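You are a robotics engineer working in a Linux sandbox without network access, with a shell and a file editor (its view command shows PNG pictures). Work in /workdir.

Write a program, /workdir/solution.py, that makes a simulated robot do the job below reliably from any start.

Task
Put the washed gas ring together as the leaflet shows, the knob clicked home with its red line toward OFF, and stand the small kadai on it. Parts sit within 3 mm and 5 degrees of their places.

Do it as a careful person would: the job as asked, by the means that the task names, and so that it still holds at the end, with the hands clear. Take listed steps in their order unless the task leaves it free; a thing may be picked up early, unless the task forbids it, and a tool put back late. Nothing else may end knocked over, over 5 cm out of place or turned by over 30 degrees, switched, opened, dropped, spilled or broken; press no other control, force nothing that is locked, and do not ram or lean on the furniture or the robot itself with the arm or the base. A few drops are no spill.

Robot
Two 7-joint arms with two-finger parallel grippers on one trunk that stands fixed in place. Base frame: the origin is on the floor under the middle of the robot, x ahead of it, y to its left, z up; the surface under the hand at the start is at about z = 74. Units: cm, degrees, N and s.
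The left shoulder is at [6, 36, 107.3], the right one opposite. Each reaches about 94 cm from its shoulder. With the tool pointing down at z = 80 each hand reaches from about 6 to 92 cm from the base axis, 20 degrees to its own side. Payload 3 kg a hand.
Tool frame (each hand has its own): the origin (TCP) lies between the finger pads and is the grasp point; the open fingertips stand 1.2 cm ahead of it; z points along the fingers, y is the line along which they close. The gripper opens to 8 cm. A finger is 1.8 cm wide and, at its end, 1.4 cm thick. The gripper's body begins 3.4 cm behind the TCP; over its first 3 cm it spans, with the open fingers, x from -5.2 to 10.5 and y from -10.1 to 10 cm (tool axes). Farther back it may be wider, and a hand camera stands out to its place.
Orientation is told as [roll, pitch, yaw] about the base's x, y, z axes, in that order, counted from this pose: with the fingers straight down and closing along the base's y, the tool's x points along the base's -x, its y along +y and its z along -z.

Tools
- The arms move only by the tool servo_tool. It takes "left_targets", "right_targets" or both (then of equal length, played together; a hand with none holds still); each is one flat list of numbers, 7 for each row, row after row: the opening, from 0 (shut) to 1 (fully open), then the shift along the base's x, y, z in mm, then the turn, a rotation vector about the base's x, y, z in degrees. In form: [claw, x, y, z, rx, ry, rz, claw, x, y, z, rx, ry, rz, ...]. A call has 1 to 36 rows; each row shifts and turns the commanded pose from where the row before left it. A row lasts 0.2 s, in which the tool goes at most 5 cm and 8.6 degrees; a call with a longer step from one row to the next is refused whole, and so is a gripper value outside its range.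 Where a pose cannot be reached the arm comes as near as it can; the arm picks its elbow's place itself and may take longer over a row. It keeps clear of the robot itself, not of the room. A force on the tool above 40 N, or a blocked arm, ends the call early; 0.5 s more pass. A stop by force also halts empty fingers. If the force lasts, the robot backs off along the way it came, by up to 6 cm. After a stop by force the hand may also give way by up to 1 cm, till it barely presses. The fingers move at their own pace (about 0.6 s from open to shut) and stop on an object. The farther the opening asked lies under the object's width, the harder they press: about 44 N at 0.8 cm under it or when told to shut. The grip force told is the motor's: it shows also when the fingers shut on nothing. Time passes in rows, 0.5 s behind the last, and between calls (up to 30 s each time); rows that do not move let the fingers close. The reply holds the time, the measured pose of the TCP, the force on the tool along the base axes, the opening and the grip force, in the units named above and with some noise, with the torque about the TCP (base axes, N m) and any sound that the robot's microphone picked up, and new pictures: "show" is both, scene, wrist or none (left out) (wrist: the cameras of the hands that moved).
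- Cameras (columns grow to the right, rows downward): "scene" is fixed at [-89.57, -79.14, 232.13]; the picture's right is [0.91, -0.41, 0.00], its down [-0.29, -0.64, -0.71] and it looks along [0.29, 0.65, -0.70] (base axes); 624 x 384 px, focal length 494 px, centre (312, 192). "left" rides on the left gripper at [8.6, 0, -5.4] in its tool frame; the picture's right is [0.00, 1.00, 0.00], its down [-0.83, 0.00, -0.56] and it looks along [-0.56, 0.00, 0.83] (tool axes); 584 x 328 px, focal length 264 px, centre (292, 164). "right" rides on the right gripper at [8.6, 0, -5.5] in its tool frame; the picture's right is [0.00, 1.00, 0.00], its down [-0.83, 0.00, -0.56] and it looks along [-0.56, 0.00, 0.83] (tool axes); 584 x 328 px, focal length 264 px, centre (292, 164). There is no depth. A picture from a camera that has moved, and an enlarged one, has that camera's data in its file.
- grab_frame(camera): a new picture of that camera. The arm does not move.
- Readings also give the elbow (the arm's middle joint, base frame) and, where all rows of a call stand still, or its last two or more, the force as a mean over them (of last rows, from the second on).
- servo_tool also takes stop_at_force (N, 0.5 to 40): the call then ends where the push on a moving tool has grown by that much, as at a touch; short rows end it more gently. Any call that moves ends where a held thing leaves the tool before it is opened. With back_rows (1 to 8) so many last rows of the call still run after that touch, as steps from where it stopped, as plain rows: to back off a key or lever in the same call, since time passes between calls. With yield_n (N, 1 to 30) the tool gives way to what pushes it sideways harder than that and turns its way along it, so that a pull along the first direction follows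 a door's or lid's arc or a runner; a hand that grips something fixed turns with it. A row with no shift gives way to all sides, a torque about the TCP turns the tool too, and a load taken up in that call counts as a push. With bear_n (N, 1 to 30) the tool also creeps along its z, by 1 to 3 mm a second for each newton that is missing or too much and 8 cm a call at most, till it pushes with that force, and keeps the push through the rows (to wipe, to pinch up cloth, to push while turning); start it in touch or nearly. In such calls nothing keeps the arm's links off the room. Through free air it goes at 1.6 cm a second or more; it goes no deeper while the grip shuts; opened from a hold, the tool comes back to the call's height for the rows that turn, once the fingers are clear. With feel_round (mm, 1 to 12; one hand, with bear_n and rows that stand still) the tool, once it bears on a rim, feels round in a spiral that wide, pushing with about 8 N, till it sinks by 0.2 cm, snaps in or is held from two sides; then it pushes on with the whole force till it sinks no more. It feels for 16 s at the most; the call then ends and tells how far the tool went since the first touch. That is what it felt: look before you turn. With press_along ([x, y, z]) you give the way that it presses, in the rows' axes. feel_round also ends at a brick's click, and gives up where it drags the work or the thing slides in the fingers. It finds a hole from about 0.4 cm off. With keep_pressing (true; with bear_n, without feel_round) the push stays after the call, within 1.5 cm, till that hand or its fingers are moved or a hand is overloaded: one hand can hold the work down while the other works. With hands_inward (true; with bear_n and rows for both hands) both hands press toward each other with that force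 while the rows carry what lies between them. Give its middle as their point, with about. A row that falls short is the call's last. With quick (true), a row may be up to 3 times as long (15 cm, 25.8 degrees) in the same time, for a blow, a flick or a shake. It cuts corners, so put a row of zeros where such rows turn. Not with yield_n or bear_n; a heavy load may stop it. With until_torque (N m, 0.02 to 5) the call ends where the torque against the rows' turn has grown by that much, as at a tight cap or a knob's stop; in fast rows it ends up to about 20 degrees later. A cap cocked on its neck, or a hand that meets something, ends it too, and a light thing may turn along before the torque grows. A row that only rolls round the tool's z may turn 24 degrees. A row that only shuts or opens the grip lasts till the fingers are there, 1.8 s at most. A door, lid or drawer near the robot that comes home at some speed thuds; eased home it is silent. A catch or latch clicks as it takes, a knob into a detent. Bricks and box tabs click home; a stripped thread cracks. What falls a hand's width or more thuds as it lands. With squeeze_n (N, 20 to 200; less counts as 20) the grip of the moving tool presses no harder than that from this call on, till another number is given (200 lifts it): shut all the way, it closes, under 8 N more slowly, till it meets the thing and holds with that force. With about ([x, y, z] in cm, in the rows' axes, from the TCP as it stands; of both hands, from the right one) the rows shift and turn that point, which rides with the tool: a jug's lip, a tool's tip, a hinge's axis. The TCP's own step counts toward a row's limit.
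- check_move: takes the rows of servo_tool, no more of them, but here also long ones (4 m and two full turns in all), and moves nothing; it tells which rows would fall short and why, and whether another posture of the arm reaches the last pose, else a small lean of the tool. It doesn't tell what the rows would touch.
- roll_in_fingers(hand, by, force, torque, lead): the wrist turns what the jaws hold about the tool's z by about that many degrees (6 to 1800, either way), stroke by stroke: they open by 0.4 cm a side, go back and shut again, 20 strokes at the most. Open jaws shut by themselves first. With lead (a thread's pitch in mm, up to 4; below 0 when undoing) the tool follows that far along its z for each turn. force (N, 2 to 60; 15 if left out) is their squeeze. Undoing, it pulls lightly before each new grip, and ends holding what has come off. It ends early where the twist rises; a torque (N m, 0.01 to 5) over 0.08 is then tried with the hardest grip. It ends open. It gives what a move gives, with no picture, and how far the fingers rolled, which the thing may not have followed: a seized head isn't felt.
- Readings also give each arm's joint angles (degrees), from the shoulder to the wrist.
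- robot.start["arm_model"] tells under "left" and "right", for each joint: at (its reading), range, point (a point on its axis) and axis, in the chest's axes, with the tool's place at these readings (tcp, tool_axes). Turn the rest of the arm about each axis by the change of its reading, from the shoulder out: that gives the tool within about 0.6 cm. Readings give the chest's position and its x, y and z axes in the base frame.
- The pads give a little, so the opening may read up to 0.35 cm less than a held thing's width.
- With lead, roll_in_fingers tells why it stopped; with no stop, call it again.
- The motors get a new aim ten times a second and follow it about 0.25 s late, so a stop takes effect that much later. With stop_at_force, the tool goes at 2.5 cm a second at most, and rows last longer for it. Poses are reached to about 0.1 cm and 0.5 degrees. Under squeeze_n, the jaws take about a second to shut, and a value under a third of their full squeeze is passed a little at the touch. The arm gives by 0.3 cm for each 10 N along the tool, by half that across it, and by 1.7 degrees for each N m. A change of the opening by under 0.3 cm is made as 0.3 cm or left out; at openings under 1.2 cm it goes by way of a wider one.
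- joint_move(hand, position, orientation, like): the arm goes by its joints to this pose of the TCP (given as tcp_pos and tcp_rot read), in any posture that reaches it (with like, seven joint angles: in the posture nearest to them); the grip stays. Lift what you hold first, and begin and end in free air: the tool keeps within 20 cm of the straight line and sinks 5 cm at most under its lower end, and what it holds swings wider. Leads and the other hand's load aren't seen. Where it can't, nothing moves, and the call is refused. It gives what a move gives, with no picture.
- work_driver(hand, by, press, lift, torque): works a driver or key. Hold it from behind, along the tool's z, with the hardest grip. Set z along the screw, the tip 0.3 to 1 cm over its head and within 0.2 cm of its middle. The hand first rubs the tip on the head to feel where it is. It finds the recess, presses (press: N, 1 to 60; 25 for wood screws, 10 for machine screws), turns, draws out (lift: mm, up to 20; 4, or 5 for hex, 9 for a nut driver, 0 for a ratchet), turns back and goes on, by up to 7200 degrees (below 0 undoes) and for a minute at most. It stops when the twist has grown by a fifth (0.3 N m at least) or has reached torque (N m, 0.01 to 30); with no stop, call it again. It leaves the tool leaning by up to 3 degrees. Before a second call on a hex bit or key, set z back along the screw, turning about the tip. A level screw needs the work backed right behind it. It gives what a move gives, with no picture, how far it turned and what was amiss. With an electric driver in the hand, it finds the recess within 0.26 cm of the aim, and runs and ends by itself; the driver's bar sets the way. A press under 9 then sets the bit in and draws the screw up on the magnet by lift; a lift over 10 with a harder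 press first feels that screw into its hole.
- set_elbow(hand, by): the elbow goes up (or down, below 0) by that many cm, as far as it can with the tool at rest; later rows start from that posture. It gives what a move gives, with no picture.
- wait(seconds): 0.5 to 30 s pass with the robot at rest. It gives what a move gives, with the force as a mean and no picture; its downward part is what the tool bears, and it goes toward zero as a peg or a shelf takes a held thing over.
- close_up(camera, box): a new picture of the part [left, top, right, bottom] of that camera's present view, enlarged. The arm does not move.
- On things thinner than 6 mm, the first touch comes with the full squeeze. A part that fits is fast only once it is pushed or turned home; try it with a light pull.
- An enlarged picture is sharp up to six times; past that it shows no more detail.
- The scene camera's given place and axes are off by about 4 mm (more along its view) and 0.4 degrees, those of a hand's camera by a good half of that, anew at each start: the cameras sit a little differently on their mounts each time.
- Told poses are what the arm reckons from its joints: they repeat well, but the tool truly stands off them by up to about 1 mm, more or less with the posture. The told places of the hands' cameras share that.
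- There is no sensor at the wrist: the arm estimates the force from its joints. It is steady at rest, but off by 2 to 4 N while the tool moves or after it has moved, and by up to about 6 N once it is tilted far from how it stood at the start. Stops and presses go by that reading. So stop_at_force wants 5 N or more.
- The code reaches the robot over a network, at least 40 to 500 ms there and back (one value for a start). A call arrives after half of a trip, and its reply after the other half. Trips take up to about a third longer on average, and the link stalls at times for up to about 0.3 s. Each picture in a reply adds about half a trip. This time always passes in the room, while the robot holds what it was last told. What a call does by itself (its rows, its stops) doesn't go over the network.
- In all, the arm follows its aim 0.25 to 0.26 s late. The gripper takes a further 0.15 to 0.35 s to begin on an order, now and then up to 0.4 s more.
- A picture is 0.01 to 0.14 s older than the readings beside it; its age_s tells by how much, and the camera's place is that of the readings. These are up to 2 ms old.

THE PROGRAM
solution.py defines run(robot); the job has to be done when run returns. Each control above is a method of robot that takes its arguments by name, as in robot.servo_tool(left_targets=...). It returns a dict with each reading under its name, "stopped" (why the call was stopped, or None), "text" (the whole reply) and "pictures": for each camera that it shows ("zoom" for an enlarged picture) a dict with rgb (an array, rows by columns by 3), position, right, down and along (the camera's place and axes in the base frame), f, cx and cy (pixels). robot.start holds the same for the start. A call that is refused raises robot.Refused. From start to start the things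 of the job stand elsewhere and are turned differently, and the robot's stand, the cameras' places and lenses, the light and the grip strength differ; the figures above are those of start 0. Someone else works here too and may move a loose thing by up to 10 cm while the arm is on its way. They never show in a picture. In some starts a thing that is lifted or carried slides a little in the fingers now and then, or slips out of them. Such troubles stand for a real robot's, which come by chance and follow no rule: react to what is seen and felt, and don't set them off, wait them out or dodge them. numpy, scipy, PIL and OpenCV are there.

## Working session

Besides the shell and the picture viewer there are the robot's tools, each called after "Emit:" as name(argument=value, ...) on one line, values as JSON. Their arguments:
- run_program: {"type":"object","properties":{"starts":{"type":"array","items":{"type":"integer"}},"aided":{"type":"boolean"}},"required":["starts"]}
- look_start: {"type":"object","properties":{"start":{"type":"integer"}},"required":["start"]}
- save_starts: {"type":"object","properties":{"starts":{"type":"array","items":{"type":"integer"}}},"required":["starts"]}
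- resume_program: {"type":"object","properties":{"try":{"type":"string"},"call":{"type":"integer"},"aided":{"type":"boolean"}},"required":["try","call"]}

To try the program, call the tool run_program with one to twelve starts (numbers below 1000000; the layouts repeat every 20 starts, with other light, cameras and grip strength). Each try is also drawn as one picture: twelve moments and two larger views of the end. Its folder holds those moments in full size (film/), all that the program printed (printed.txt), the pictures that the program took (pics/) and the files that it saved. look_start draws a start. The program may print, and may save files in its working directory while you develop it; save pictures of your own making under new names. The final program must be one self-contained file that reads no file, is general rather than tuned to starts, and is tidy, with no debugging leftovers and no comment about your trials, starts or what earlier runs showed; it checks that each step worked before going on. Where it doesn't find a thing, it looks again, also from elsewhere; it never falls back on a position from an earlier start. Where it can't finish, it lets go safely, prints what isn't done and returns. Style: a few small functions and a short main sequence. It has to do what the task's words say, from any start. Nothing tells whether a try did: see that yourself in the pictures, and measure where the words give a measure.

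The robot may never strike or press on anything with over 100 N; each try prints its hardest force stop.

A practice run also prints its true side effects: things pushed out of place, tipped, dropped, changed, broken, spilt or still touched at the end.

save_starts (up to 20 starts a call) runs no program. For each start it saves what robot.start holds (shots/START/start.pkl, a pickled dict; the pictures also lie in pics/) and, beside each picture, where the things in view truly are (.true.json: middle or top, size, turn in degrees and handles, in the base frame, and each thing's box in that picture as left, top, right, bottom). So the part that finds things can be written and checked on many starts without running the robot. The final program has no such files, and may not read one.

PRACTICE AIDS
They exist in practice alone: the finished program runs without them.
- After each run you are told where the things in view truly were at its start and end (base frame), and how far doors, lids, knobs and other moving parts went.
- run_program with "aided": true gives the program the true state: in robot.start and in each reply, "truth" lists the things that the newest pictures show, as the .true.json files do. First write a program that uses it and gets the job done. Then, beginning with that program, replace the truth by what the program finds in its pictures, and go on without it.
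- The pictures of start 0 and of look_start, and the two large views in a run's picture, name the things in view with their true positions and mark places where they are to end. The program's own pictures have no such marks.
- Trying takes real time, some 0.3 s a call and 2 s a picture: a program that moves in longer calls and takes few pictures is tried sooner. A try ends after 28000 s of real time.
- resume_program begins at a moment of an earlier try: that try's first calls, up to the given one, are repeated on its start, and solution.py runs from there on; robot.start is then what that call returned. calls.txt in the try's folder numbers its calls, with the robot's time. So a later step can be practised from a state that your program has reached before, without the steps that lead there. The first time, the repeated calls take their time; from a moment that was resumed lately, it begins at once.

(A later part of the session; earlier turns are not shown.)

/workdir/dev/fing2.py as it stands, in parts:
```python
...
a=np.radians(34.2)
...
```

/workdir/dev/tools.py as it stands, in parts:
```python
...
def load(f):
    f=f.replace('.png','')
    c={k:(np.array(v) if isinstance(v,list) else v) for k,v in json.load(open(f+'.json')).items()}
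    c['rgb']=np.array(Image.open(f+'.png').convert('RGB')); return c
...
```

Emit:
run_program(starts=[0,1,2,5,7,9,11,14,16,18])

```text
start 0: the program ran to its end; ended at 27 s after 21 calls; force stops 0; side effects: none; picture: runs/009_start0/film.png
truly, at the start (base frame, cm): single gas ring middle [50.4, 29.3, 78.2], turned -90.0 degrees; round drip tray middle [37.3, 66.0, 75.0], turned -90.0 degrees; grey burner base middle [41.3, 7.5, 75.5], turned -90.0 degrees; brass flame ring middle [34.3, 1.5, 75.0], turned -90.0 degrees; black burner top middle [41.4, -4.5, 75.1], turned -90.0 degrees; four prong pot rest middle [54.1, 57.2, 77.4], turned -90.0 degrees; small aluminium kadai middle [54.9, -1.2, 77.5], turned -90.0 degrees; teal drying tray middle [46.9, -1.3, 74.6], turned -90.0 degrees; yellow napkin middle [66.1, -30.9, 74.6], its own corners [[58.7, -30.8, 74.1], [48.4, -40.4, 74.2], [67.1, -24.7, 74.2], [85.5, -24.3, 74.9]], 54% lying open
truly, at the end (base frame, cm): single gas ring middle [50.4, 29.3, 78.2], turned -90.0 degrees; grey burner base middle [41.3, 7.5, 75.5], turned -90.0 degrees; brass flame ring middle [34.3, 1.5, 75.0], turned -90.0 degrees; black burner top middle [41.4, -4.5, 75.1], turned -90.0 degrees; four prong pot rest middle [54.1, 57.2, 77.4], turned -90.0 degrees; small aluminium kadai middle [54.9, -1.2, 77.5], turned -90.0 degrees; black gas ring knob middle [30.5, -18.4, 75.2], turned -154.0 degrees; teal drying tray middle [46.9, -1.3, 74.6], turned -90.0 degrees; gas ring leaflet middle [77.7, 32.4, 87.3], turned -94.0 degrees; yellow napkin middle [66.1, -30.9, 74.6], its own corners [[58.7, -30.8, 74.1], [48.4, -40.4, 74.2], [67.1, -24.7, 74.2], [85.5, -24.3, 74.9]], 54% lying open

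start 1: the program ran to its end; ended at 8 s after 8 calls; force stops 0; side effects: none; picture: runs/009_start1/film.png
truly, at the start (base frame, cm): single gas ring middle [52.9, 17.3, 78.2], turned 92.0 degrees; round drip tray middle [35.8, 53.9, 75.0], turned -91.0 degrees; grey burner base middle [40.6, -2.6, 75.5], turned 111.0 degrees; brass flame ring middle [34.9, -10.8, 75.0], turned -88.0 degrees; black burner top middle [42.1, -16.6, 75.1], turned -88.0 degrees; four prong pot rest middle [52.5, 44.9, 77.4], turned -91.0 degrees; small aluminium kadai middle [55.9, -9.6, 77.5], turned -90.0 degrees; black gas ring knob middle [37.2, -25.2, 75.6], turned -12.0 degrees; gas ring leaflet middle [78.0, 18.0, 87.3], turned -90.0 degrees; teal drying tray middle [47.5, -13.2, 74.6], turned -88.0 degrees; blue drying tray middle [45.0, 48.6, 74.6], turned -91.0 degrees; yellow napkin middle [66.1, -41.0, 74.6], its own corners [[58.6, -40.8, 74.1], [48.4, -50.4, 74.2], [67.1, -34.8, 74.2], [85.5, -34.3, 74.9]], 54% lying open
truly, at the end (base frame, cm): single gas ring middle [52.9, 17.3, 78.2], turned 92.0 degrees; round drip tray middle [35.8, 53.9, 75.0], turned -91.0 degrees; grey burner base middle [40.6, -2.6, 75.5], turned 111.0 degrees; brass flame ring middle [34.9, -10.8, 75.0], turned -88.0 degrees; black burner top middle [42.1, -16.6, 75.1], turned -88.0 degrees; four prong pot rest middle [52.5, 44.9, 77.4], turned -91.0 degrees; small aluminium kadai middle [55.9, -9.6, 77.5], turned -90.0 degrees; black gas ring knob middle [37.2, -25.2, 75.6], turned -12.0 degrees; teal drying tray middle [47.5, -13.2, 74.6], turned -88.0 degrees; blue drying tray middle [45.0, 48.6, 74.6], turned -91.0 degrees

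start 2: the program ran to its end; ended at 9 s after 8 calls; force stops 0; side effects: none; picture: runs/009_start2/film.png
truly, at the start (base frame, cm): single gas ring middle [66.6, 18.1, 78.2], turned -80.0 degrees; round drip tray middle [54.3, 56.8, 75.0], turned -90.0 degrees; grey burner base middle [56.5, -3.2, 75.5], turned -90.0 degrees; brass flame ring middle [48.6, -10.6, 75.0], turned 6.0 degrees; black burner top middle [56.5, -15.2, 75.1], turned -90.0 degrees; four prong pot rest middle [71.1, 47.9, 77.4], turned -90.0 degrees; small aluminium kadai middle [70.0, -12.0, 77.5], turned -90.0 degrees; black gas ring knob middle [62.4, -28.8, 75.2], turned -171.0 degrees; teal drying tray middle [62.0, -12.0, 74.6], turned -90.0 degrees
truly, at the end (base frame, cm): single gas ring middle [66.6, 18.1, 78.2], turned -80.0 degrees; round drip tray middle [54.3, 56.8, 75.0], turned -90.0 degrees; grey burner base middle [56.5, -3.2, 75.5], turned -90.0 degrees; brass flame ring middle [48.6, -10.6, 75.0], turned 6.0 degrees; black burner top middle [56.5, -15.2, 75.1], turned -90.0 degrees; four prong pot rest middle [71.1, 47.9, 77.4], turned -90.0 degrees; small aluminium kadai middle [70.0, -12.0, 77.5], turned -90.0 degrees; black gas ring knob middle [62.4, -28.8, 75.2], turned -171.0 degrees; teal drying tray middle [62.0, -12.0, 74.6], turned -90.0 degrees; blue drying tray middle [63.5, 51.6, 74.6], turned -90.0 degrees

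start 5: the program ran to its end; ended at 9 s after 8 calls; force stops 0; side effects: none; picture: runs/009_start5/film.png
truly, at the start (base frame, cm): single gas ring middle [42.9, 28.3, 78.2], turned -88.0 degrees; round drip tray middle [38.8, 68.0, 75.0], turned -91.0 degrees; grey burner base middle [41.9, 4.0, 75.5], turned 89.0 degrees; brass flame ring middle [33.8, 7.3, 75.0], turned 9.0 degrees; black burner top middle [40.8, -4.5, 75.1], turned -91.0 degrees; four prong pot rest middle [55.6, 59.0, 77.4], turned -91.0 degrees; small aluminium kadai middle [54.4, -1.6, 77.5], turned -91.0 degrees; black gas ring knob middle [39.8, -13.0, 75.6], turned -154.0 degrees; teal drying tray middle [46.4, -1.4, 74.6], turned -91.0 degrees; gas ring leaflet middle [78.0, 28.0, 87.3], turned -90.0 degrees; blue drying tray middle [48.0, 62.7, 74.6], turned -91.0 degrees
truly, at the end (base frame, cm): single gas ring middle [42.9, 28.3, 78.2], turned -88.0 degrees; round drip tray middle [38.8, 68.0, 75.0], turned -91.0 degrees; grey burner base middle [41.9, 4.0, 75.5], turned 89.0 degrees; brass flame ring middle [33.8, 7.3, 75.0], turned 9.0 degrees; black burner top middle [40.8, -4.5, 75.1], turned -91.0 degrees; four prong pot rest middle [55.6, 59.0, 77.4], turned -91.0 degrees; small aluminium kadai middle [54.4, -1.6, 77.5], turned -91.0 degrees; black gas ring knob middle [39.8, -13.0, 75.6], turned -154.0 degrees; gas ring leaflet middle [78.0, 28.0, 87.3], turned -90.0 degrees; teal drying tray middle [46.4, -1.4, 74.6], turned -91.0 degrees; yellow napkin middle [66.1, -31.0, 74.6], its own corners [[58.6, -30.8, 74.1], [48.4, -40.4, 74.2], [67.1, -24.8, 74.2], [85.5, -24.3, 74.9]], 54% lying open; blue drying tray middle [48.0, 62.7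, 74.6], turned -91.0 degrees

start 7: the program ran to its end; ended at 10 s after 8 calls; force stops 0; side effects: none; picture: runs/009_start7/film.png
truly, at the start (base frame, cm): single gas ring middle [66.5, 8.0, 78.2], turned -101.0 degrees; round drip tray middle [54.3, 47.4, 75.0], turned -90.0 degrees; grey burner base middle [56.5, -13.2, 75.5], turned -90.0 degrees; brass flame ring middle [49.5, -19.2, 75.0], turned -90.0 degrees; black burner top middle [56.5, -25.2, 75.1], turned -90.0 degrees; four prong pot rest middle [71.0, 38.6, 77.4], turned -90.0 degrees; small aluminium kadai middle [70.0, -22.0, 77.5], turned -90.0 degrees; black gas ring knob middle [60.4, -38.8, 75.2], turned 173.0 degrees; teal drying tray middle [62.0, -22.0, 74.6], turned -90.0 degrees; gas ring leaflet middle [93.0, 8.0, 87.3], turned -90.0 degrees; yellow napkin middle [81.1, -50.9, 74.6], its own corners [[73.7, -50.8, 74.1], [63.4, -60.4, 74.2], [82.1, -44.7, 74.2], [100.5, -44.3, 74.9]], 54% lying open
truly, at the end (base frame, cm): single gas ring middle [66.5, 8.0, 78.2], turned -101.0 degrees; round drip tray middle [54.3, 47.4, 75.0], turned -90.0 degrees; grey burner base middle [56.5, -13.2, 75.5], turned -90.0 degrees; brass flame ring middle [49.5, -19.2, 75.0], turned -90.0 degrees; black burner top middle [56.5, -25.2, 75.1], turned -90.0 degrees; four prong pot rest middle [71.0, 38.6, 77.4], turned -90.0 degrees; small aluminium kadai middle [70.0, -22.0, 77.5], turned -90.0 degrees; black gas ring knob middle [60.4, -38.8, 75.2], turned 173.0 degrees; blue drying tray middle [63.4, 42.2, 74.6], turned -90.0 degrees; teal drying tray middle [62.0, -22.0, 74.6], turned -90.0 degrees

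start 9: the program ran to its end; ended at 11 s after 8 calls; force stops 0; side effects: none; picture: runs/009_start9/film.png
truly, at the start (base frame, cm): single gas ring middle [57.3, 18.4, 78.2], turned -176.0 degrees; round drip tray middle [42.9, 58.6, 75.0], turned -97.0 degrees; grey burner base middle [46.5, -3.2, 75.5], turned -90.0 degrees; brass flame ring middle [38.5, -7.9, 75.0], turned -170.0 degrees; black burner top middle [46.5, -15.2, 75.1], turned -90.0 degrees; four prong pot rest middle [58.5, 47.9, 77.4], turned -97.0 degrees; small aluminium kadai middle [60.0, -12.0, 77.5], turned -90.0 degrees; black gas ring knob middle [37.0, -20.6, 75.6], turned -50.0 degrees; teal drying tray middle [52.0, -12.0, 74.6], turned -90.0 degrees; gas ring leaflet middle [81.2, 9.3, 87.3], turned -90.0 degrees; yellow napkin middle [71.1, -40.9, 74.6], its own corners [[63.7, -40.8, 74.1], [53.4, -50.4, 74.2], [72.1, -34.7, 74.2], [90.5, -34.3, 74.9]], 54% lying open; blue drying tray middle [51.4, 52.4, 74.6], turned -97.0 degrees
truly, at the end (base frame, cm): single gas ring middle [57.3, 18.4, 78.2], turned -176.0 degrees; round drip tray middle [42.9, 58.6, 75.0], turned -97.0 degrees; grey burner base middle [46.5, -3.2, 75.5], turned -90.0 degrees; brass flame ring middle [38.5, -7.9, 75.0], turned -170.0 degrees; black burner top middle [46.5, -15.2, 75.1], turned -90.0 degrees; four prong pot rest middle [58.5, 47.9, 77.4], turned -97.0 degrees; small aluminium kadai middle [60.0, -12.0, 77.5], turned -90.0 degrees; black gas ring knob middle [37.0, -20.6, 75.6], turned -50.0 degrees; teal drying tray middle [52.0, -12.0, 74.6], turned -90.0 degrees; blue drying tray middle [51.4, 52.4, 74.6], turned -97.0 degrees

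start 11: the program ran to its end; ended at 9 s after 8 calls; force stops 0; side effects: none; picture: runs/009_start11/film.png
truly, at the start (base frame, cm): single gas ring middle [45.5, 13.2, 78.2], turned 101.0 degrees; round drip tray middle [38.0, 49.9, 75.0], turned -93.0 degrees; grey burner base middle [42.5, -9.0, 75.5], turned -95.0 degrees; brass flame ring middle [35.0, -14.4, 75.0], turned -95.0 degrees; black burner top middle [41.5, -21.0, 75.1], turned -95.0 degrees; four prong pot rest middle [54.4, 40.3, 77.4], turned -93.0 degrees; small aluminium kadai middle [55.2, -18.9, 77.5], turned -95.0 degrees; black gas ring knob middle [34.6, -28.3, 75.6], turned 110.0 degrees; teal drying tray middle [47.2, -18.2, 74.6], turned -95.0 degrees; gas ring leaflet middle [78.0, 13.0, 87.3], turned -90.0 degrees; yellow napkin middle [66.1, -45.9, 74.6], its own corners [[58.7, -45.8, 74.1], [48.4, -55.4, 74.2], [67.1, -39.7, 74.2], [85.5, -39.3, 74.9]], 54% lying open; blue drying tray middle [47.0, 44.3, 74.6], turned -93.0 degrees
truly, at the end (base frame, cm): single gas ring middle [45.5, 13.2, 78.2], turned 101.0 degrees; round drip tray middle [38.0, 49.9, 75.0], turned -93.0 degrees; grey burner base middle [42.5, -9.0, 75.5], turned -95.0 degrees; brass flame ring middle [35.0, -14.4, 75.0], turned -95.0 degrees; black burner top middle [41.5, -21.0, 75.1], turned -95.0 degrees; four prong pot rest middle [54.4, 40.3, 77.4], turned -93.0 degrees; small aluminium kadai middle [55.2, -18.9, 77.5], turned -95.0 degrees; black gas ring knob middle [34.6, -28.3, 75.6], turned 110.0 degrees; blue drying tray middle [47.0, 44.3, 74.6], turned -93.0 degrees; teal drying tray middle [47.2, -18.2, 74.6], turned -95.0 degrees

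start 14: the program ran to its end; ended at 9 s after 8 calls; force stops 0; side effects: none; picture: runs/009_start14/film.png
truly, at the start (base frame, cm): single gas ring middle [43.6, 8.5, 78.2], turned -88.0 degrees; round drip tray middle [37.4, 43.7, 75.0], turned -90.0 degrees; grey burner base middle [42.0, -11.9, 75.5], turned -88.0 degrees; brass flame ring middle [35.3, -18.2, 75.0], turned -88.0 degrees; black burner top middle [42.5, -23.9, 75.1], turned -88.0 degrees; four prong pot rest middle [54.2, 34.9, 77.4], turned -90.0 degrees; small aluminium kadai middle [55.9, -20.1, 77.5], turned -88.0 degrees; black gas ring knob middle [37.1, -39.3, 75.2], turned 36.0 degrees; gas ring leaflet middle [77.9, 13.0, 87.3], turned -90.0 degrees; yellow napkin middle [66.1, -50.9, 74.6], its own corners [[58.7, -50.8, 74.1], [48.4, -60.4, 74.2], [67.1, -44.7, 74.2], [85.5, -44.3, 74.9]], 54% lying open; teal drying tray middle [47.9, -20.5, 74.6], turned -88.0 degrees; blue drying tray middle [46.6, 38.5, 74.6], turned -90.0 degrees
truly, at the end (base frame, cm): single gas ring middle [43.6, 8.5, 78.2], turned -88.0 degrees; round drip tray middle [37.4, 43.7, 75.0], turned -90.0 degrees; grey burner base middle [42.0, -11.9, 75.5], turned -88.0 degrees; brass flame ring middle [35.3, -18.2, 75.0], turned -88.0 degrees; black burner top middle [42.5, -23.9, 75.1], turned -88.0 degrees; four prong pot rest middle [54.2, 34.9, 77.4], turned -90.0 degrees; small aluminium kadai middle [55.9, -20.1, 77.5], turned -88.0 degrees; black gas ring knob middle [37.1, -39.3, 75.2], turned 36.0 degrees; blue drying tray middle [46.6, 38.5, 74.6], turned -90.0 degrees; teal drying tray middle [47.9, -20.5, 74.6], turned -88.0 degrees

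start 16: the program ran to its end; ended at 9 s after 8 calls; force stops 0; side effects: none; picture: runs/009_start16/film.png
truly, at the start (base frame, cm): single gas ring middle [48.2, 23.2, 78.2], turned -82.0 degrees; round drip tray middle [36.8, 62.7, 75.0], turned -91.0 degrees; grey burner base middle [41.1, 1.0, 75.5], turned -88.0 degrees; brass flame ring middle [33.8, 1.4, 75.0], turned 94.0 degrees; black burner top middle [41.6, -10.9, 75.1], turned -88.0 degrees; four prong pot rest middle [53.5, 53.7, 77.4], turned -91.0 degrees; small aluminium kadai middle [55.0, -7.2, 77.5], turned -88.0 degrees; black gas ring knob middle [37.6, -19.3, 75.6], turned 44.0 degrees; gas ring leaflet middle [78.3, 21.0, 87.3], turned -88.0 degrees; yellow napkin middle [66.1, -35.9, 74.6], its own corners [[58.7, -35.8, 74.1], [48.4, -45.4, 74.2], [67.1, -29.7, 74.2], [85.5, -29.3, 74.9]], 54% lying open; teal drying tray middle [47.0, -7.5, 74.6], turned -88.0 degrees
truly, at the end (base frame, cm): single gas ring middle [48.2, 23.2, 78.2], turned -82.0 degrees; round drip tray middle [36.8, 62.7, 75.0], turned -91.0 degrees; grey burner base middle [41.1, 1.0, 75.5], turned -88.0 degrees; brass flame ring middle [33.8, 1.4, 75.0], turned 94.0 degrees; black burner top middle [41.6, -10.9, 75.1], turned -88.0 degrees; four prong pot rest middle [53.5, 53.7, 77.4], turned -91.0 degrees; small aluminium kadai middle [55.0, -7.2, 77.5], turned -88.0 degrees; black gas ring knob middle [37.6, -19.3, 75.6], turned 44.0 degrees; teal drying tray middle [47.0, -7.5, 74.6], turned -88.0 degrees; blue drying tray middle [45.9, 57.4, 74.6], turned -91.0 degrees; gas ring leaflet middle [78.3, 21.0, 87.3], turned -88.0 degrees

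start 18: the program ran to its end; ended at 12 s after 8 calls; force stops 0; side effects: none; picture: runs/009_start18/film.png
truly, at the start (base frame, cm): single gas ring middle [48.9, 27.1, 78.2], turned -90.0 degrees; round drip tray middle [37.5, 66.0, 75.0], turned -91.0 degrees; grey burner base middle [35.0, 8.9, 75.5], turned -31.0 degrees; brass flame ring middle [34.5, 0.8, 75.0], turned -90.0 degrees; black burner top middle [41.5, -5.2, 75.1], turned -90.0 degrees; four prong pot rest middle [54.1, 56.8, 77.4], turned -91.0 degrees; small aluminium kadai middle [55.0, -2.0, 77.5], turned -90.0 degrees; black gas ring knob middle [45.0, -19.4, 75.2], turned 137.0 degrees; teal drying tray middle [47.0, -2.0, 74.6], turned -90.0 degrees; gas ring leaflet middle [77.2, 28.0, 87.3], turned -88.0 degrees; blue drying tray middle [46.6, 60.6, 74.6], turned -91.0 degrees; yellow napkin middle [66.1, -30.9, 74.6], its own corners [[58.7, -30.8, 74.1], [48.4, -40.4, 74.2], [67.1, -24.7, 74.2], [85.5, -24.3, 74.9]], 54% lying open
truly, at the end (base frame, cm): single gas ring middle [48.9, 27.1, 78.2], turned -90.0 degrees; round drip tray middle [37.5, 66.0, 75.0], turned -91.0 degrees; grey burner base middle [35.0, 8.9, 75.5], turned -31.0 degrees; brass flame ring middle [34.5, 0.8, 75.0], turned -90.0 degrees; black burner top middle [41.5, -5.2, 75.1], turned -90.0 degrees; four prong pot rest middle [54.1, 56.8, 77.4], turned -91.0 degrees; small aluminium kadai middle [55.0, -2.0, 77.5], turned -90.0 degrees; black gas ring knob middle [45.0, -19.4, 75.2], turned 137.0 degrees; gas ring leaflet middle [77.2, 28.0, 87.3], turned -88.0 degrees; teal drying tray middle [47.0, -2.0, 74.6], turned -90.0 degrees; blue drying tray middle [46.6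, 60.6, 74.6], turned -91.0 degrees; yellow napkin middle [66.1, -30.9, 74.6], its own corners [[58.7, -30.8, 74.1], [48.4, -40.4, 74.2], [67.1, -24.7, 74.2], [85.5, -24.3, 74.9]], 54% lying open
```

```bash
cd /workdir; ls; ls dev runs; cat dev/base.py; cat dev/tools.py; cat dev/mont.py
```

```text
dev
pics
runs
shots
solution.py
start0
dev:
base.py
cal.pkl
cal.py
e1.py
e2.py
e3.py
e4.py
e5.py
e6.py
fing.pkl
fing.py
fing2.py
fing3.pkl
fing3.py
geo.py
geo2.py
mont.py
tools.py

runs:
002_start1
003_start9
004_start1
005_start17
005_start3
005_start4
005_start8
006_start3
007_start3
008_start3
009_start0
009_start1
009_start11
009_start14
009_start16
009_start18
009_start2
009_start5
009_start7
009_start9
import numpy as np, cv2, pickle
from scipy.spatial.transform import Rotation as Rot
R0=np.diag([-1.,1.,-1.])
def rot(roll=0,pitch=0,yaw=0): return Rot.from_euler('xyz',[roll,pitch,yaw],degrees=True).as_matrix()
class Hand:
    def __init__(s,robot,name):
        s.robot=robot; s.name=name; s.claw=1.0; s.take(robot.start)
    def take(s,r):
        s.r=r; s.pos=np.array(r[s.name+'_tcp_pos']); s.R=rot(*r[s.name+'_tcp_rot'])
        s.force=np.array(r[s.name+'_force']); s.width=r[s.name+'_grip_width']
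        return r
    def rows(s,rows,**kw):
        rows=list(rows)
        for i in range(0,len(rows),36):
            r=s.take(s.robot.servo_tool(**{s.name+'_targets':[float(v) for row in rows[i:i+36] for v in row]},**kw))
            if r['stopped']: print('STOPPED',r['stopped']); break
        return r
    def go(s,pos,R=None,claw=None,step=3.5,turn=7,**kw):
        if claw is not None: s.claw=claw
        d=np.array(pos,float)-s.pos
        w=np.zeros(3) if R is None else Rot.from_matrix(R@s.R.T).as_rotvec(degrees=True)
        n=int(max(1,np.ceil(np.linalg.norm(d)/step),np.ceil(np.linalg.norm(w)/turn)))
        return s.rows([[s.claw,*(d*10/n),*(w/n)]]*n+[[s.claw,0,0,0,0,0,0]],**kw)
    def snap(s): return s.robot.grab_frame(camera=s.name)['pictures'][s.name]
    def zoom(s,cam,p,rad):
        u,v=project(cam,p); z=(np.array(p)-cam['position'])@cam['along']; h=max(rad*cam['f']/z,28); w=h*584/328
        b=[int(max(0,u-w)),int(max(0,v-h)),int(min(584,u+w)),int(min(328,v+h))]
        return s.robot.close_up(camera=s.name,box=b)['pictures']['zoom']
    def look(s,p,dist,pitch=0,yaw=0,roll=0):
        R=rot(roll,pitch,yaw); T=R@R0
        c=np.array(p)-dist*(T@np.array([-.5617,0,.8273]))
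        s.go(c-T@np.array([8.6,0,-5.45]),R)
        return s.snap()
def project(c,P):
    d=np.asarray(P,float)-c['position']; z=d@c['along']
    return np.stack([c['cx']+c['f']*(d@c['right'])/z,c['cy']+c['f']*(d@c['down'])/z],-1)
def truth(r,key):
    for t in r['truth']:
        if key in t['name']: return t
import numpy as np, cv2, json, glob
from PIL import Image
from scipy.ndimage import map_coordinates
from scipy.optimize import least_squares
from scipy.spatial.transform import Rotation as Rot
def load(f):
    f=f.replace('.png','')
    c={k:(np.array(v) if isinstance(v,list) else v) for k,v in json.load(open(f+'.json')).items()}
    c['rgb']=np.array(Image.open(f+'.png').convert('RGB')); return c
def project(c,P):
    d=np.asarray(P,float)-c['position']; z=d@c['along']
    return np.stack([c['cx']+c['f']*(d@c['right'])/z,c['cy']+c['f']*(d@c['down'])/z],-1)
def ray(c,u,v): return c['along']+c['right']*(u-c['cx'])/c['f']+c['down']*(v-c['cy'])/c['f']
def onz(c,u,v,z):
    d=ray(c,u,v); return c['position']+d*(z-c['position'][2])/d[2]
def shifted(c,d):
    A=np.array([c['right'],c['down'],c['along']]).T
    B=A@Rot.from_rotvec(np.radians(d[3:6])).as_matrix()
    return dict(c,position=c['position']+A@d[:3],right=B[:,0],down=B[:,1],along=B[:,2])
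def snap(c,uv,n,reach):
    if 'g' not in c: c['g']=cv2.GaussianBlur(np.sqrt(c['rgb'].astype(np.float32)),(0,0),1.0)
    s=np.arange(-reach-1,reach+1.01,.5)
    q=(uv[:,None]+n[:,None]*s[None,:,None]-.5).astype(np.float32)
    p=cv2.remap(c['g'],q[...,0],q[...,1],cv2.INTER_LINEAR,borderMode=cv2.BORDER_REPLICATE)
    g=np.linalg.norm(p[:,2:]-p[:,:-2],axis=2); k=g[:,1:-1].argmax(1)+1; i=np.arange(len(uv))
    a,b,d=g[i,k-1],g[i,k],g[i,k+1]
    off=s[1:-1][k]+.25*np.clip((a-d)/(a-2*b+d-1e-9),-1,1)
    ok=(b>.06)&(uv[:,0]>3)&(uv[:,0]<581)&(uv[:,1]>3)&(uv[:,1]<325)
    return uv+n*off[:,None],ok
def tri(obs):
    A=np.zeros((3,3)); b=np.zeros(3)
    for c,u,v in obs:
        d=ray(c,u,v); d/=np.linalg.norm(d); M=np.eye(3)-np.outer(d,d); A+=M; b+=M@c['position']
    return np.linalg.solve(A,b)
import sys,glob
from PIL import Image, ImageDraw
def mont(fs,out,cols=3,flip=False,scale=1):
    w,h=int(584*scale),int(328*scale)
    M=Image.new('RGB',(w*cols,h*((len(fs)+cols-1)//cols)))
    for k,f in enumerate(fs):
        im=Image.open(f).convert('RGB')
        if flip: im=im.rotate(180)
        im=im.resize((int(im.width*scale),int(im.height*scale)),Image.LANCZOS)
        ImageDraw.Draw(im).text((3,3),f.split('/')[-1],fill=(255,0,255))
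        M.paste(im,((k%cols)*w,(k//cols)*h))
    M.save(out)
if __name__=='__main__':
    mont(sys.argv[3:],sys.argv[1],int(sys.argv[2]),True)
```

```bash
cd /workdir; cat dev/e4.py; cat dev/e6.py; cat dev/geo2.py; cat shots/0/pics/000_scene.true.json | head -c 3500
```

```text
def run(robot):
    L=Hand(robot,'left'); Rh=Hand(robot,'right'); s=robot.start
    K={}
    def upd(r):
        for t in r.get('truth',[]): K[t['name']]=t
    def T(k): return [t for n,t in K.items() if k in n][0]
    def say(tag,H,k=None):
        r=H.r; upd(r); ex={a:b for a,b in r.items() if not a.startswith(('left_','right_','chest')) and a not in('text','pictures','truth','t','arm_model') and b is not None}
        t=T(k) if k else None
        print(tag,r['t'],H.pos,r[H.name+'_tcp_rot'],H.force,r[H.name+'_ft_torque'],H.width,r[H.name+'_grasp_force'],ex,t and (t['centre'],t['yaw'],t['tilt'],t['foot_top_z']))
    upd(s)
    L.go([42,45,105],rot(0,25,0),show='wrist'); upd(L.r); Rh.go([42,-18,105],rot(0,25,0),show='wrist'); upd(Rh.r)
    st=T('single'); sy=st['yaw']+90; Y=rot(yaw=sy); C=np.array([*st['centre'][:2],0.])
    B=C+Y@[2.85,0,0]; spin=C+Y@[-9.75,-7.6,0]
    def step(H,k,off,Rp,opening,dest,dyaw,foot,force=6,extra=None):
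        t=T(k); P=np.array([*t['centre'][:2],t['foot_top_z'][0]]); off=np.array(off)
        H.go([*(P+off)[:2],H.pos[2]],Rp,claw=opening); H.go(P+off+[0,0,7],Rp,show='wrist'); say('over',H,k)
        t=T(k); P=np.array([*t['centre'][:2],t['foot_top_z'][0]])
        H.go(P+off+[0,0,1.5],Rp); H.go(P+off,Rp,step=.5,stop_at_force=8,show='wrist'); say('down',H,k)
        H.claw=0; H.rows([[0,0,0,0,0,0,0]]*3,show='wrist'); say('grip',H,k)
        H.go(H.pos+[0,0,2],step=.5,show='wrist'); say('lift',H,k)
        H.go([*H.pos[:2],94],step=2,show='wrist'); say('up',H,k)
        if extra: extra()
        Q=rot(yaw=dyaw); D=np.array([*dest[:2],foot])+Q@off
        H.go([*D[:2],94],Q@Rp,step=2,turn=5); H.go(D+[0,0,8],Q@Rp,show='wrist'); say('hover',H,k)
        H.go(D+[0,0,3],Q@Rp,show='wrist'); say('near',H,k)
        H.go(D+[0,0,-.4],Q@Rp,step=.3,stop_at_force=force,show='wrist'); say('placed %.2f'%D[2],H,k)
        H.rows([[0,0,0,0,0,0,0]]*3); say('hold',H,k)
        H.claw=opening; H.rows([[opening,0,0,0,0,0,0]]*3,show='wrist'); say('open',H,k)
        H.go(H.pos+[0,0,8],show='wrist'); say('clear',H,k); print()
        H.go([*H.pos[:2],98])
    Rh.go([40,-30,100],rot())
    step(L,'drip',[0,0,1.55],rot(),1,B,0,80)
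    L.go([40,50,100],rot())
    step(Rh,'burner base',[0,0,1.7],rot(yaw=20),.85,B,0,81.4)
    step(Rh,'flame',[0,0,1.5],rot(),.88,B,20,83)
    step(Rh,'burner top',[0,0,1.7],rot(),.9,B,20,83.7)
    Rh.go([40,-30,100],rot())
    a=T('pot rest')['yaw']+90+45
    step(L,'pot rest',rot(yaw=a)@[-6.5,0,5.4],rot(yaw=a),.35,B,sy+45-a-90,80)
    L.go([40,50,100],rot())
    ky=T('ring knob')['yaw']; print('knob yaw',ky,sy)
    step(Rh,'ring knob',[0,0,2.5],rot(yaw=0),.6,spin,(sy-90-ky+180)%360-180,80.3,force=30)
    ay=T('kadai')['yaw']+90
    def side():
        L.look(Rh.pos+[7,0,-2],38,pitch=-45,yaw=-80); L.go([40,50,100],rot())
    step(Rh,'kadai',rot(yaw=ay)@[-8.3,0,4.4],rot(yaw=ay+90)@rot(roll=-20),.4,B,sy-ay,86,extra=side)
    print(' '*1500)
def run(robot):
    L=Hand(robot,'left'); Rh=Hand(robot,'right'); s=robot.start; out={'start':s['pictures']}
    for H,y in ((L,42),(Rh,-14)):
        H.go([H.pos[0],H.pos[1],113.5]); H.go([53.4,y,113.5],rot(0,25,0)); robot.wait(seconds=.5)
    for H in (L,Rh): out[H.name]=H.snap()
    pickle.dump(out,open('survey.pkl','wb'))
    if abs(s['left_tcp_pos'][0]-41.63)<.1:
        Rh.go([48,-5,105],rot(0,0,0))
        for yaw in (0,90,180):
            Rh.go([48,-5,105],rot(0,0,yaw)); 
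            c=L.look([48,-5,109],40,pitch=-55,yaw=-90); L.zoom(c,[48,-5,110],10)
            out[yaw]=(Rh.pos,Rh.R)
        pickle.dump(out,open('survey.pkl','wb'))
import sys; sys.path.insert(0,'dev')
src=open('dev/fing2.py').read(); exec(src[:src.index('x0=np.r_')])
S,ds,keys=pickle.load(open('dev/fing3.pkl','rb'))
def calib(c):
    c=dict(c,**NOM); d=np.zeros(6)
    for reach in (10,8,5,3,2,2):
        obs=[]
        for s in(-1,1):
            uv,n=curves(S,shifted(c,d),s,8.); obs.append((n,*snap(c,uv,n,reach)))
        f=lambda d: np.concatenate([((curves(S,shifted(c,d),s,8.)[0]-q)*n).sum(1)*ok for s,(n,q,ok) in zip((-1,1),obs)]+[d[:3]/.3,d[3:]/.05])
        d=least_squares(f,d,loss='soft_l1',f_scale=max(.3,reach/8)).x
    return d
if __name__=='__main__':
    for h in('left','right'):
        print(h,[calib(load(f)).round(2).tolist() for f in sorted(glob.glob(f'runs/004_start1/pics/*_{h}.png'))[:4]])
    dl=calib(load('runs/004_start1/pics/000_left')); dr=calib(load('runs/004_start1/pics/000_right'))
    # side elevations: project each oblique view onto the vertical plane through the axis
    def elev(i,d,xy,az,r,z0,z1,ppc):
        c=shifted(load('runs/004_start1/pics/%03d_zoom'%i),d)
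        if az is None: az=np.degrees(np.arctan2(*(np.array(xy)-c['position'][:2])[::-1]))-90
        a,z=np.meshgrid(np.arange(-r,r,1/ppc),np.arange(z1,z0,-1/ppc)); e=np.radians(az)
        uv=(project(c,np.dstack([xy[0]+a*np.cos(e),xy[1]+a*np.sin(e),z]))-.5).astype(np.float32)
        im=cv2.remap(c['rgb'],uv[...,0],uv[...,1],cv2.INTER_CUBIC); im=(255*(im/255)**.6).astype(np.uint8)
        st=1 if r>4 else .5
        for v in np.arange(-np.floor(r),r,st):
            for w in np.arange(np.ceil(z0),z1,st): cv2.circle(im,(int((v+r)*ppc),int((z1-w)*ppc)),1,(255,0,255),-1)
        for v in np.arange(-np.floor(r),r,1): cv2.putText(im,'%d'%v,(int((v+r)*ppc)-4,12),0,.35,(255,255,0))
        for w in np.arange(np.ceil(z0),z1,1): cv2.putText(im,'%d'%w,(0,int((z1-w)*ppc)+4),0,.35,(255,255,0))
        return im
    c=lambda i,d: shifted(load('runs/004_start1/pics/%03d_zoom'%i),d)
    spig=tri([(c(10,dl),295,139),(c(14,dl),294,224)]); spin=tri([(c(17,dl),299,178),(c(20,dl),298,131)]); print(spig,spin,tri([(c(17,dl),77,93),(c(20,dl),85,118)]))
    ims=[elev(14,dl,spig[:2],None,3,78.6,83.2,90),elev(17,dl,spin[:2],None,3,79,82.4,90),elev(29,dl,[52.5,44.9],-46,9.5,73.5,81.5,55),elev(78,dr,[55.9,-9.6],None,12.5,73,82,42),elev(37,dl,[35.8,53.9],None,8,73,77,60)]
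    M=np.zeros((1250,1620,3),np.uint8)
    for im,(x,y) in zip(ims,[(0,0),(0,430),(550,0),(550,450),(550,840)]): M[y:y+im.shape[0],x:x+im.shape[1]]=im
    Image.fromarray(M[:1090]).save('pics/a.png')
{"time_s": 0.0, "things": [{"name": "single gas ring", "centre": [50.4, 29.3, 78.2], "size": [23.6, 26.6, 8.4], "yaw": -90.0, "tilt": 0, "foot_top_z": [74.0, 82.4], "box": [457, 163, 541, 221]}, {"name": "round drip tray", "centre": [37.3, 66.0, 75.0], "size": [15.2, 15.2, 1.2], "yaw": -90.0, "tilt": 0, "foot_top_z": [74.4, 75.5], "box": [423, 143, 432, 152]}, {"name": "grey burner base", "centre": [41.3, 7.5, 75.5], "size": [5.4, 5.4, 2.2], "yaw": -90.0, "tilt": 0, "foot_top_z": [74.4, 76.6], "box": [507, 229, 521, 241]}, {"name": "brass flame ring", "centre": [34.3, 1.5, 75.0], "size": [5.8, 5.8, 1.3], "yaw": -90.0, "tilt": 0, "foot_top_z": [74.4, 75.7], "box": [502, 245, 518, 258]}, {"name": "black burner top", "centre": [41.4, -4.5, 75.1], "size": [5.9, 5.9, 1.4], "yaw": -90.0, "tilt": 0, "foot_top_z": [74.4, 75.8], "box": [526, 250, 542, 262]}, {"name": "four prong pot rest", "centre": [54.1, 57.2, 77.4], "size": [17.0, 17.0, 6.0], "yaw": -90.0, "tilt": 0, "foot_top_z": [74.4, 80.4], "box": [447, 142, 487, 168]}, {"name": "small aluminium kadai", "centre": [54.9, -1.2, 77.5], "size": [23.7, 17.4, 6.1], "yaw": -90.0, "tilt": 0, "foot_top_z": [74.4, 80.5], "box": [534, 211, 570, 252]}, {"name": "teal drying tray", "centre": [46.9, -1.3, 74.6], "size": [28.0, 36.0, 1.3], "yaw": -90.0, "tilt": 0, "foot_top_z": [74.0, 75.3], "box": [483, 210, 557, 275]}, {"name": "yellow napkin", "centre": [66.1, -30.9, 74.6], "corners": [[54.4, -25.2, 74.5], [48.4, -40.4, 74.2], [82.0, -32.5, 74.9], [85.5, -24.3, 74.9]], "top_z": 76.7, "own_corners": [[58.7, -30.8, 74.1], [48.4, -40.4, 74.2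], [67.1, -24.7, 74.2], [85.5, -24.3, 74.9]], "lies_open": 0.54, "box": [598, 270, 624, 325]}]}
```

```bash
cd /workdir; ls runs/009_start0/pics; cat dev/fing2.py | head -40; python3 - <<'E'
import pickle,numpy as np
from PIL import Image
ims=[]
for s in (0,1,2,5,7):
    d=pickle.load(open(f'runs/009_start{s}/survey.pkl','rb'))
    ims.append(np.hstack([d['left']['rgb'][::-1,::-1],d['right']['rgb'][::-1,::-1]]))
Image.fromarray(np.vstack(ims)).save('pics/a.png')
E
```

```text
000_left.json
000_left.png
000_right.json
000_right.png
000_scene.json
000_scene.png
008_left.json
008_left.png
009_right.json
009_right.png
014_left.json
014_left.png
015_zoom.json
015_zoom.png
019_left.json
019_left.png
020_zoom.json
020_zoom.png
024_left.json
024_left.png
025_zoom.json
025_zoom.png
import sys; sys.path.insert(0,'dev')
from tools import *
import pickle
cal=pickle.load(open('dev/cal.pkl','rb')); D,P=pickle.load(open('dev/fing.pkl','rb'))
a=np.radians(34.2)
NOM=dict(position=np.array([8.55,0,-5.44]),right=np.array([0,1.,0]),down=np.array([-np.cos(a),0,-np.sin(a)]),along=np.array([-np.sin(a),0,np.cos(a)]))
for k in D: D[k]=[(dict(c,**NOM),s,w) for c,s,w in D[k]]
c=shifted(D[3,'left'][0][0],cal[3,'left'][:6]); 
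def at(u,v,z):
    p=onz(c,u,v,z); return np.array([p[0],-p[1]-4,p[2]])
def atx(u,v,x):
    d=ray(c,u,v); p=c['position']+d*(x-c['position'][0])/d[0]; return np.array([p[0],-p[1]-4,p[2]])
segs=np.array([[atx(249,57,.75),atx(185,167,.75)],[atx(288,60,.75),atx(234,166,.75)],[at(244,176,-.5),at(285,256,-.5)],[at(295,261,-.5),at(360,260,-.5)],
  [at(365,255,-.5),at(381,207,.26)],[at(305,48,1.2),at(375,49,1.2)],[atx(165,176,.75),atx(40,271,.75)],[atx(288,270,-1),atx(250,312,-1)]])
keys=list(D); T=np.linspace(0,1,14)[:,None]
def curves(segs,c,side,w):
    S=(segs+[0,w/2,0])*[1,side,1]; p=(S[:,None,0]*(1-T)+S[:,None,1]*T).reshape(-1,3); t=np.repeat(S[:,1]-S[:,0],len(T),0)
    uv=project(c,p); t=project(c,p+.01*t)-uv
    return uv,t[:,::-1]*[1,-1]/np.linalg.norm(t,axis=1)[:,None]
x0=np.r_[segs.ravel(),np.ravel([cal[k][:6] for k in keys])]; x=x0.copy(); ns=segs.size
def allc(x): return [(c,*curves(x[:ns].reshape(-1,2,3),shifted(c,x[ns+6*i:ns+6*i+6]),s,w)) for i,k in enumerate(keys) for c,s,w in D[k]]
for it,reach in enumerate([10,6,4,3]):
    obs=[(n,*snap(c,uv,n,reach)) for c,uv,n in allc(x)]
    pr=np.r_[[.2]*ns,np.tile([.004]*3+[.01]*3,len(keys))]
    def res(x): return np.concatenate([((uv-q)*n).sum(1)*ok for (c,uv,_),(n,q,ok) in zip(allc(x),obs)]+[(x-x0)/pr])
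    def rr(x):
        r=res(x); m=len(r)-len(x); r[:m]=np.sign(r[:m])*np.sqrt(np.log1p((r[:m]/.7)**2))*.7; return r
    x=least_squares(rr,x,max_nfev=15).x
    r=res(x)[:-len(x)]; print(np.median(abs(r)),(abs(r)<1).mean())
S=x[:ns].reshape(-1,2,3); print(S.reshape(-1,6).round(3).tolist()); print(np.median(abs(r.reshape(-1,len(S),len(T))),axis=(0,2)).round(2))
for i,k in enumerate(keys):
    d=np.zeros(6)
    for reach in (24,12,6,3,3):
        obs=[]
        for c,s,w in D[k][:2]:
            uv,n=curves(S,shifted(c,d),s,w); obs.append((n,*snap(c,uv,n,reach)))
        f=lambda d: np.concatenate([((curves(S,shifted(c,d),s,w)[0]-q)*n).sum(1)*ok for (c,s,w),(n,q,ok) in zip(D[k][:2],obs)]+[d/.2])
        d=least_squares(f,d,loss='soft_l1',f_scale=max(.5,reach/8)).x
    e=[]
    for dist,v in ((11,280),(16,180),(25,164)):
```

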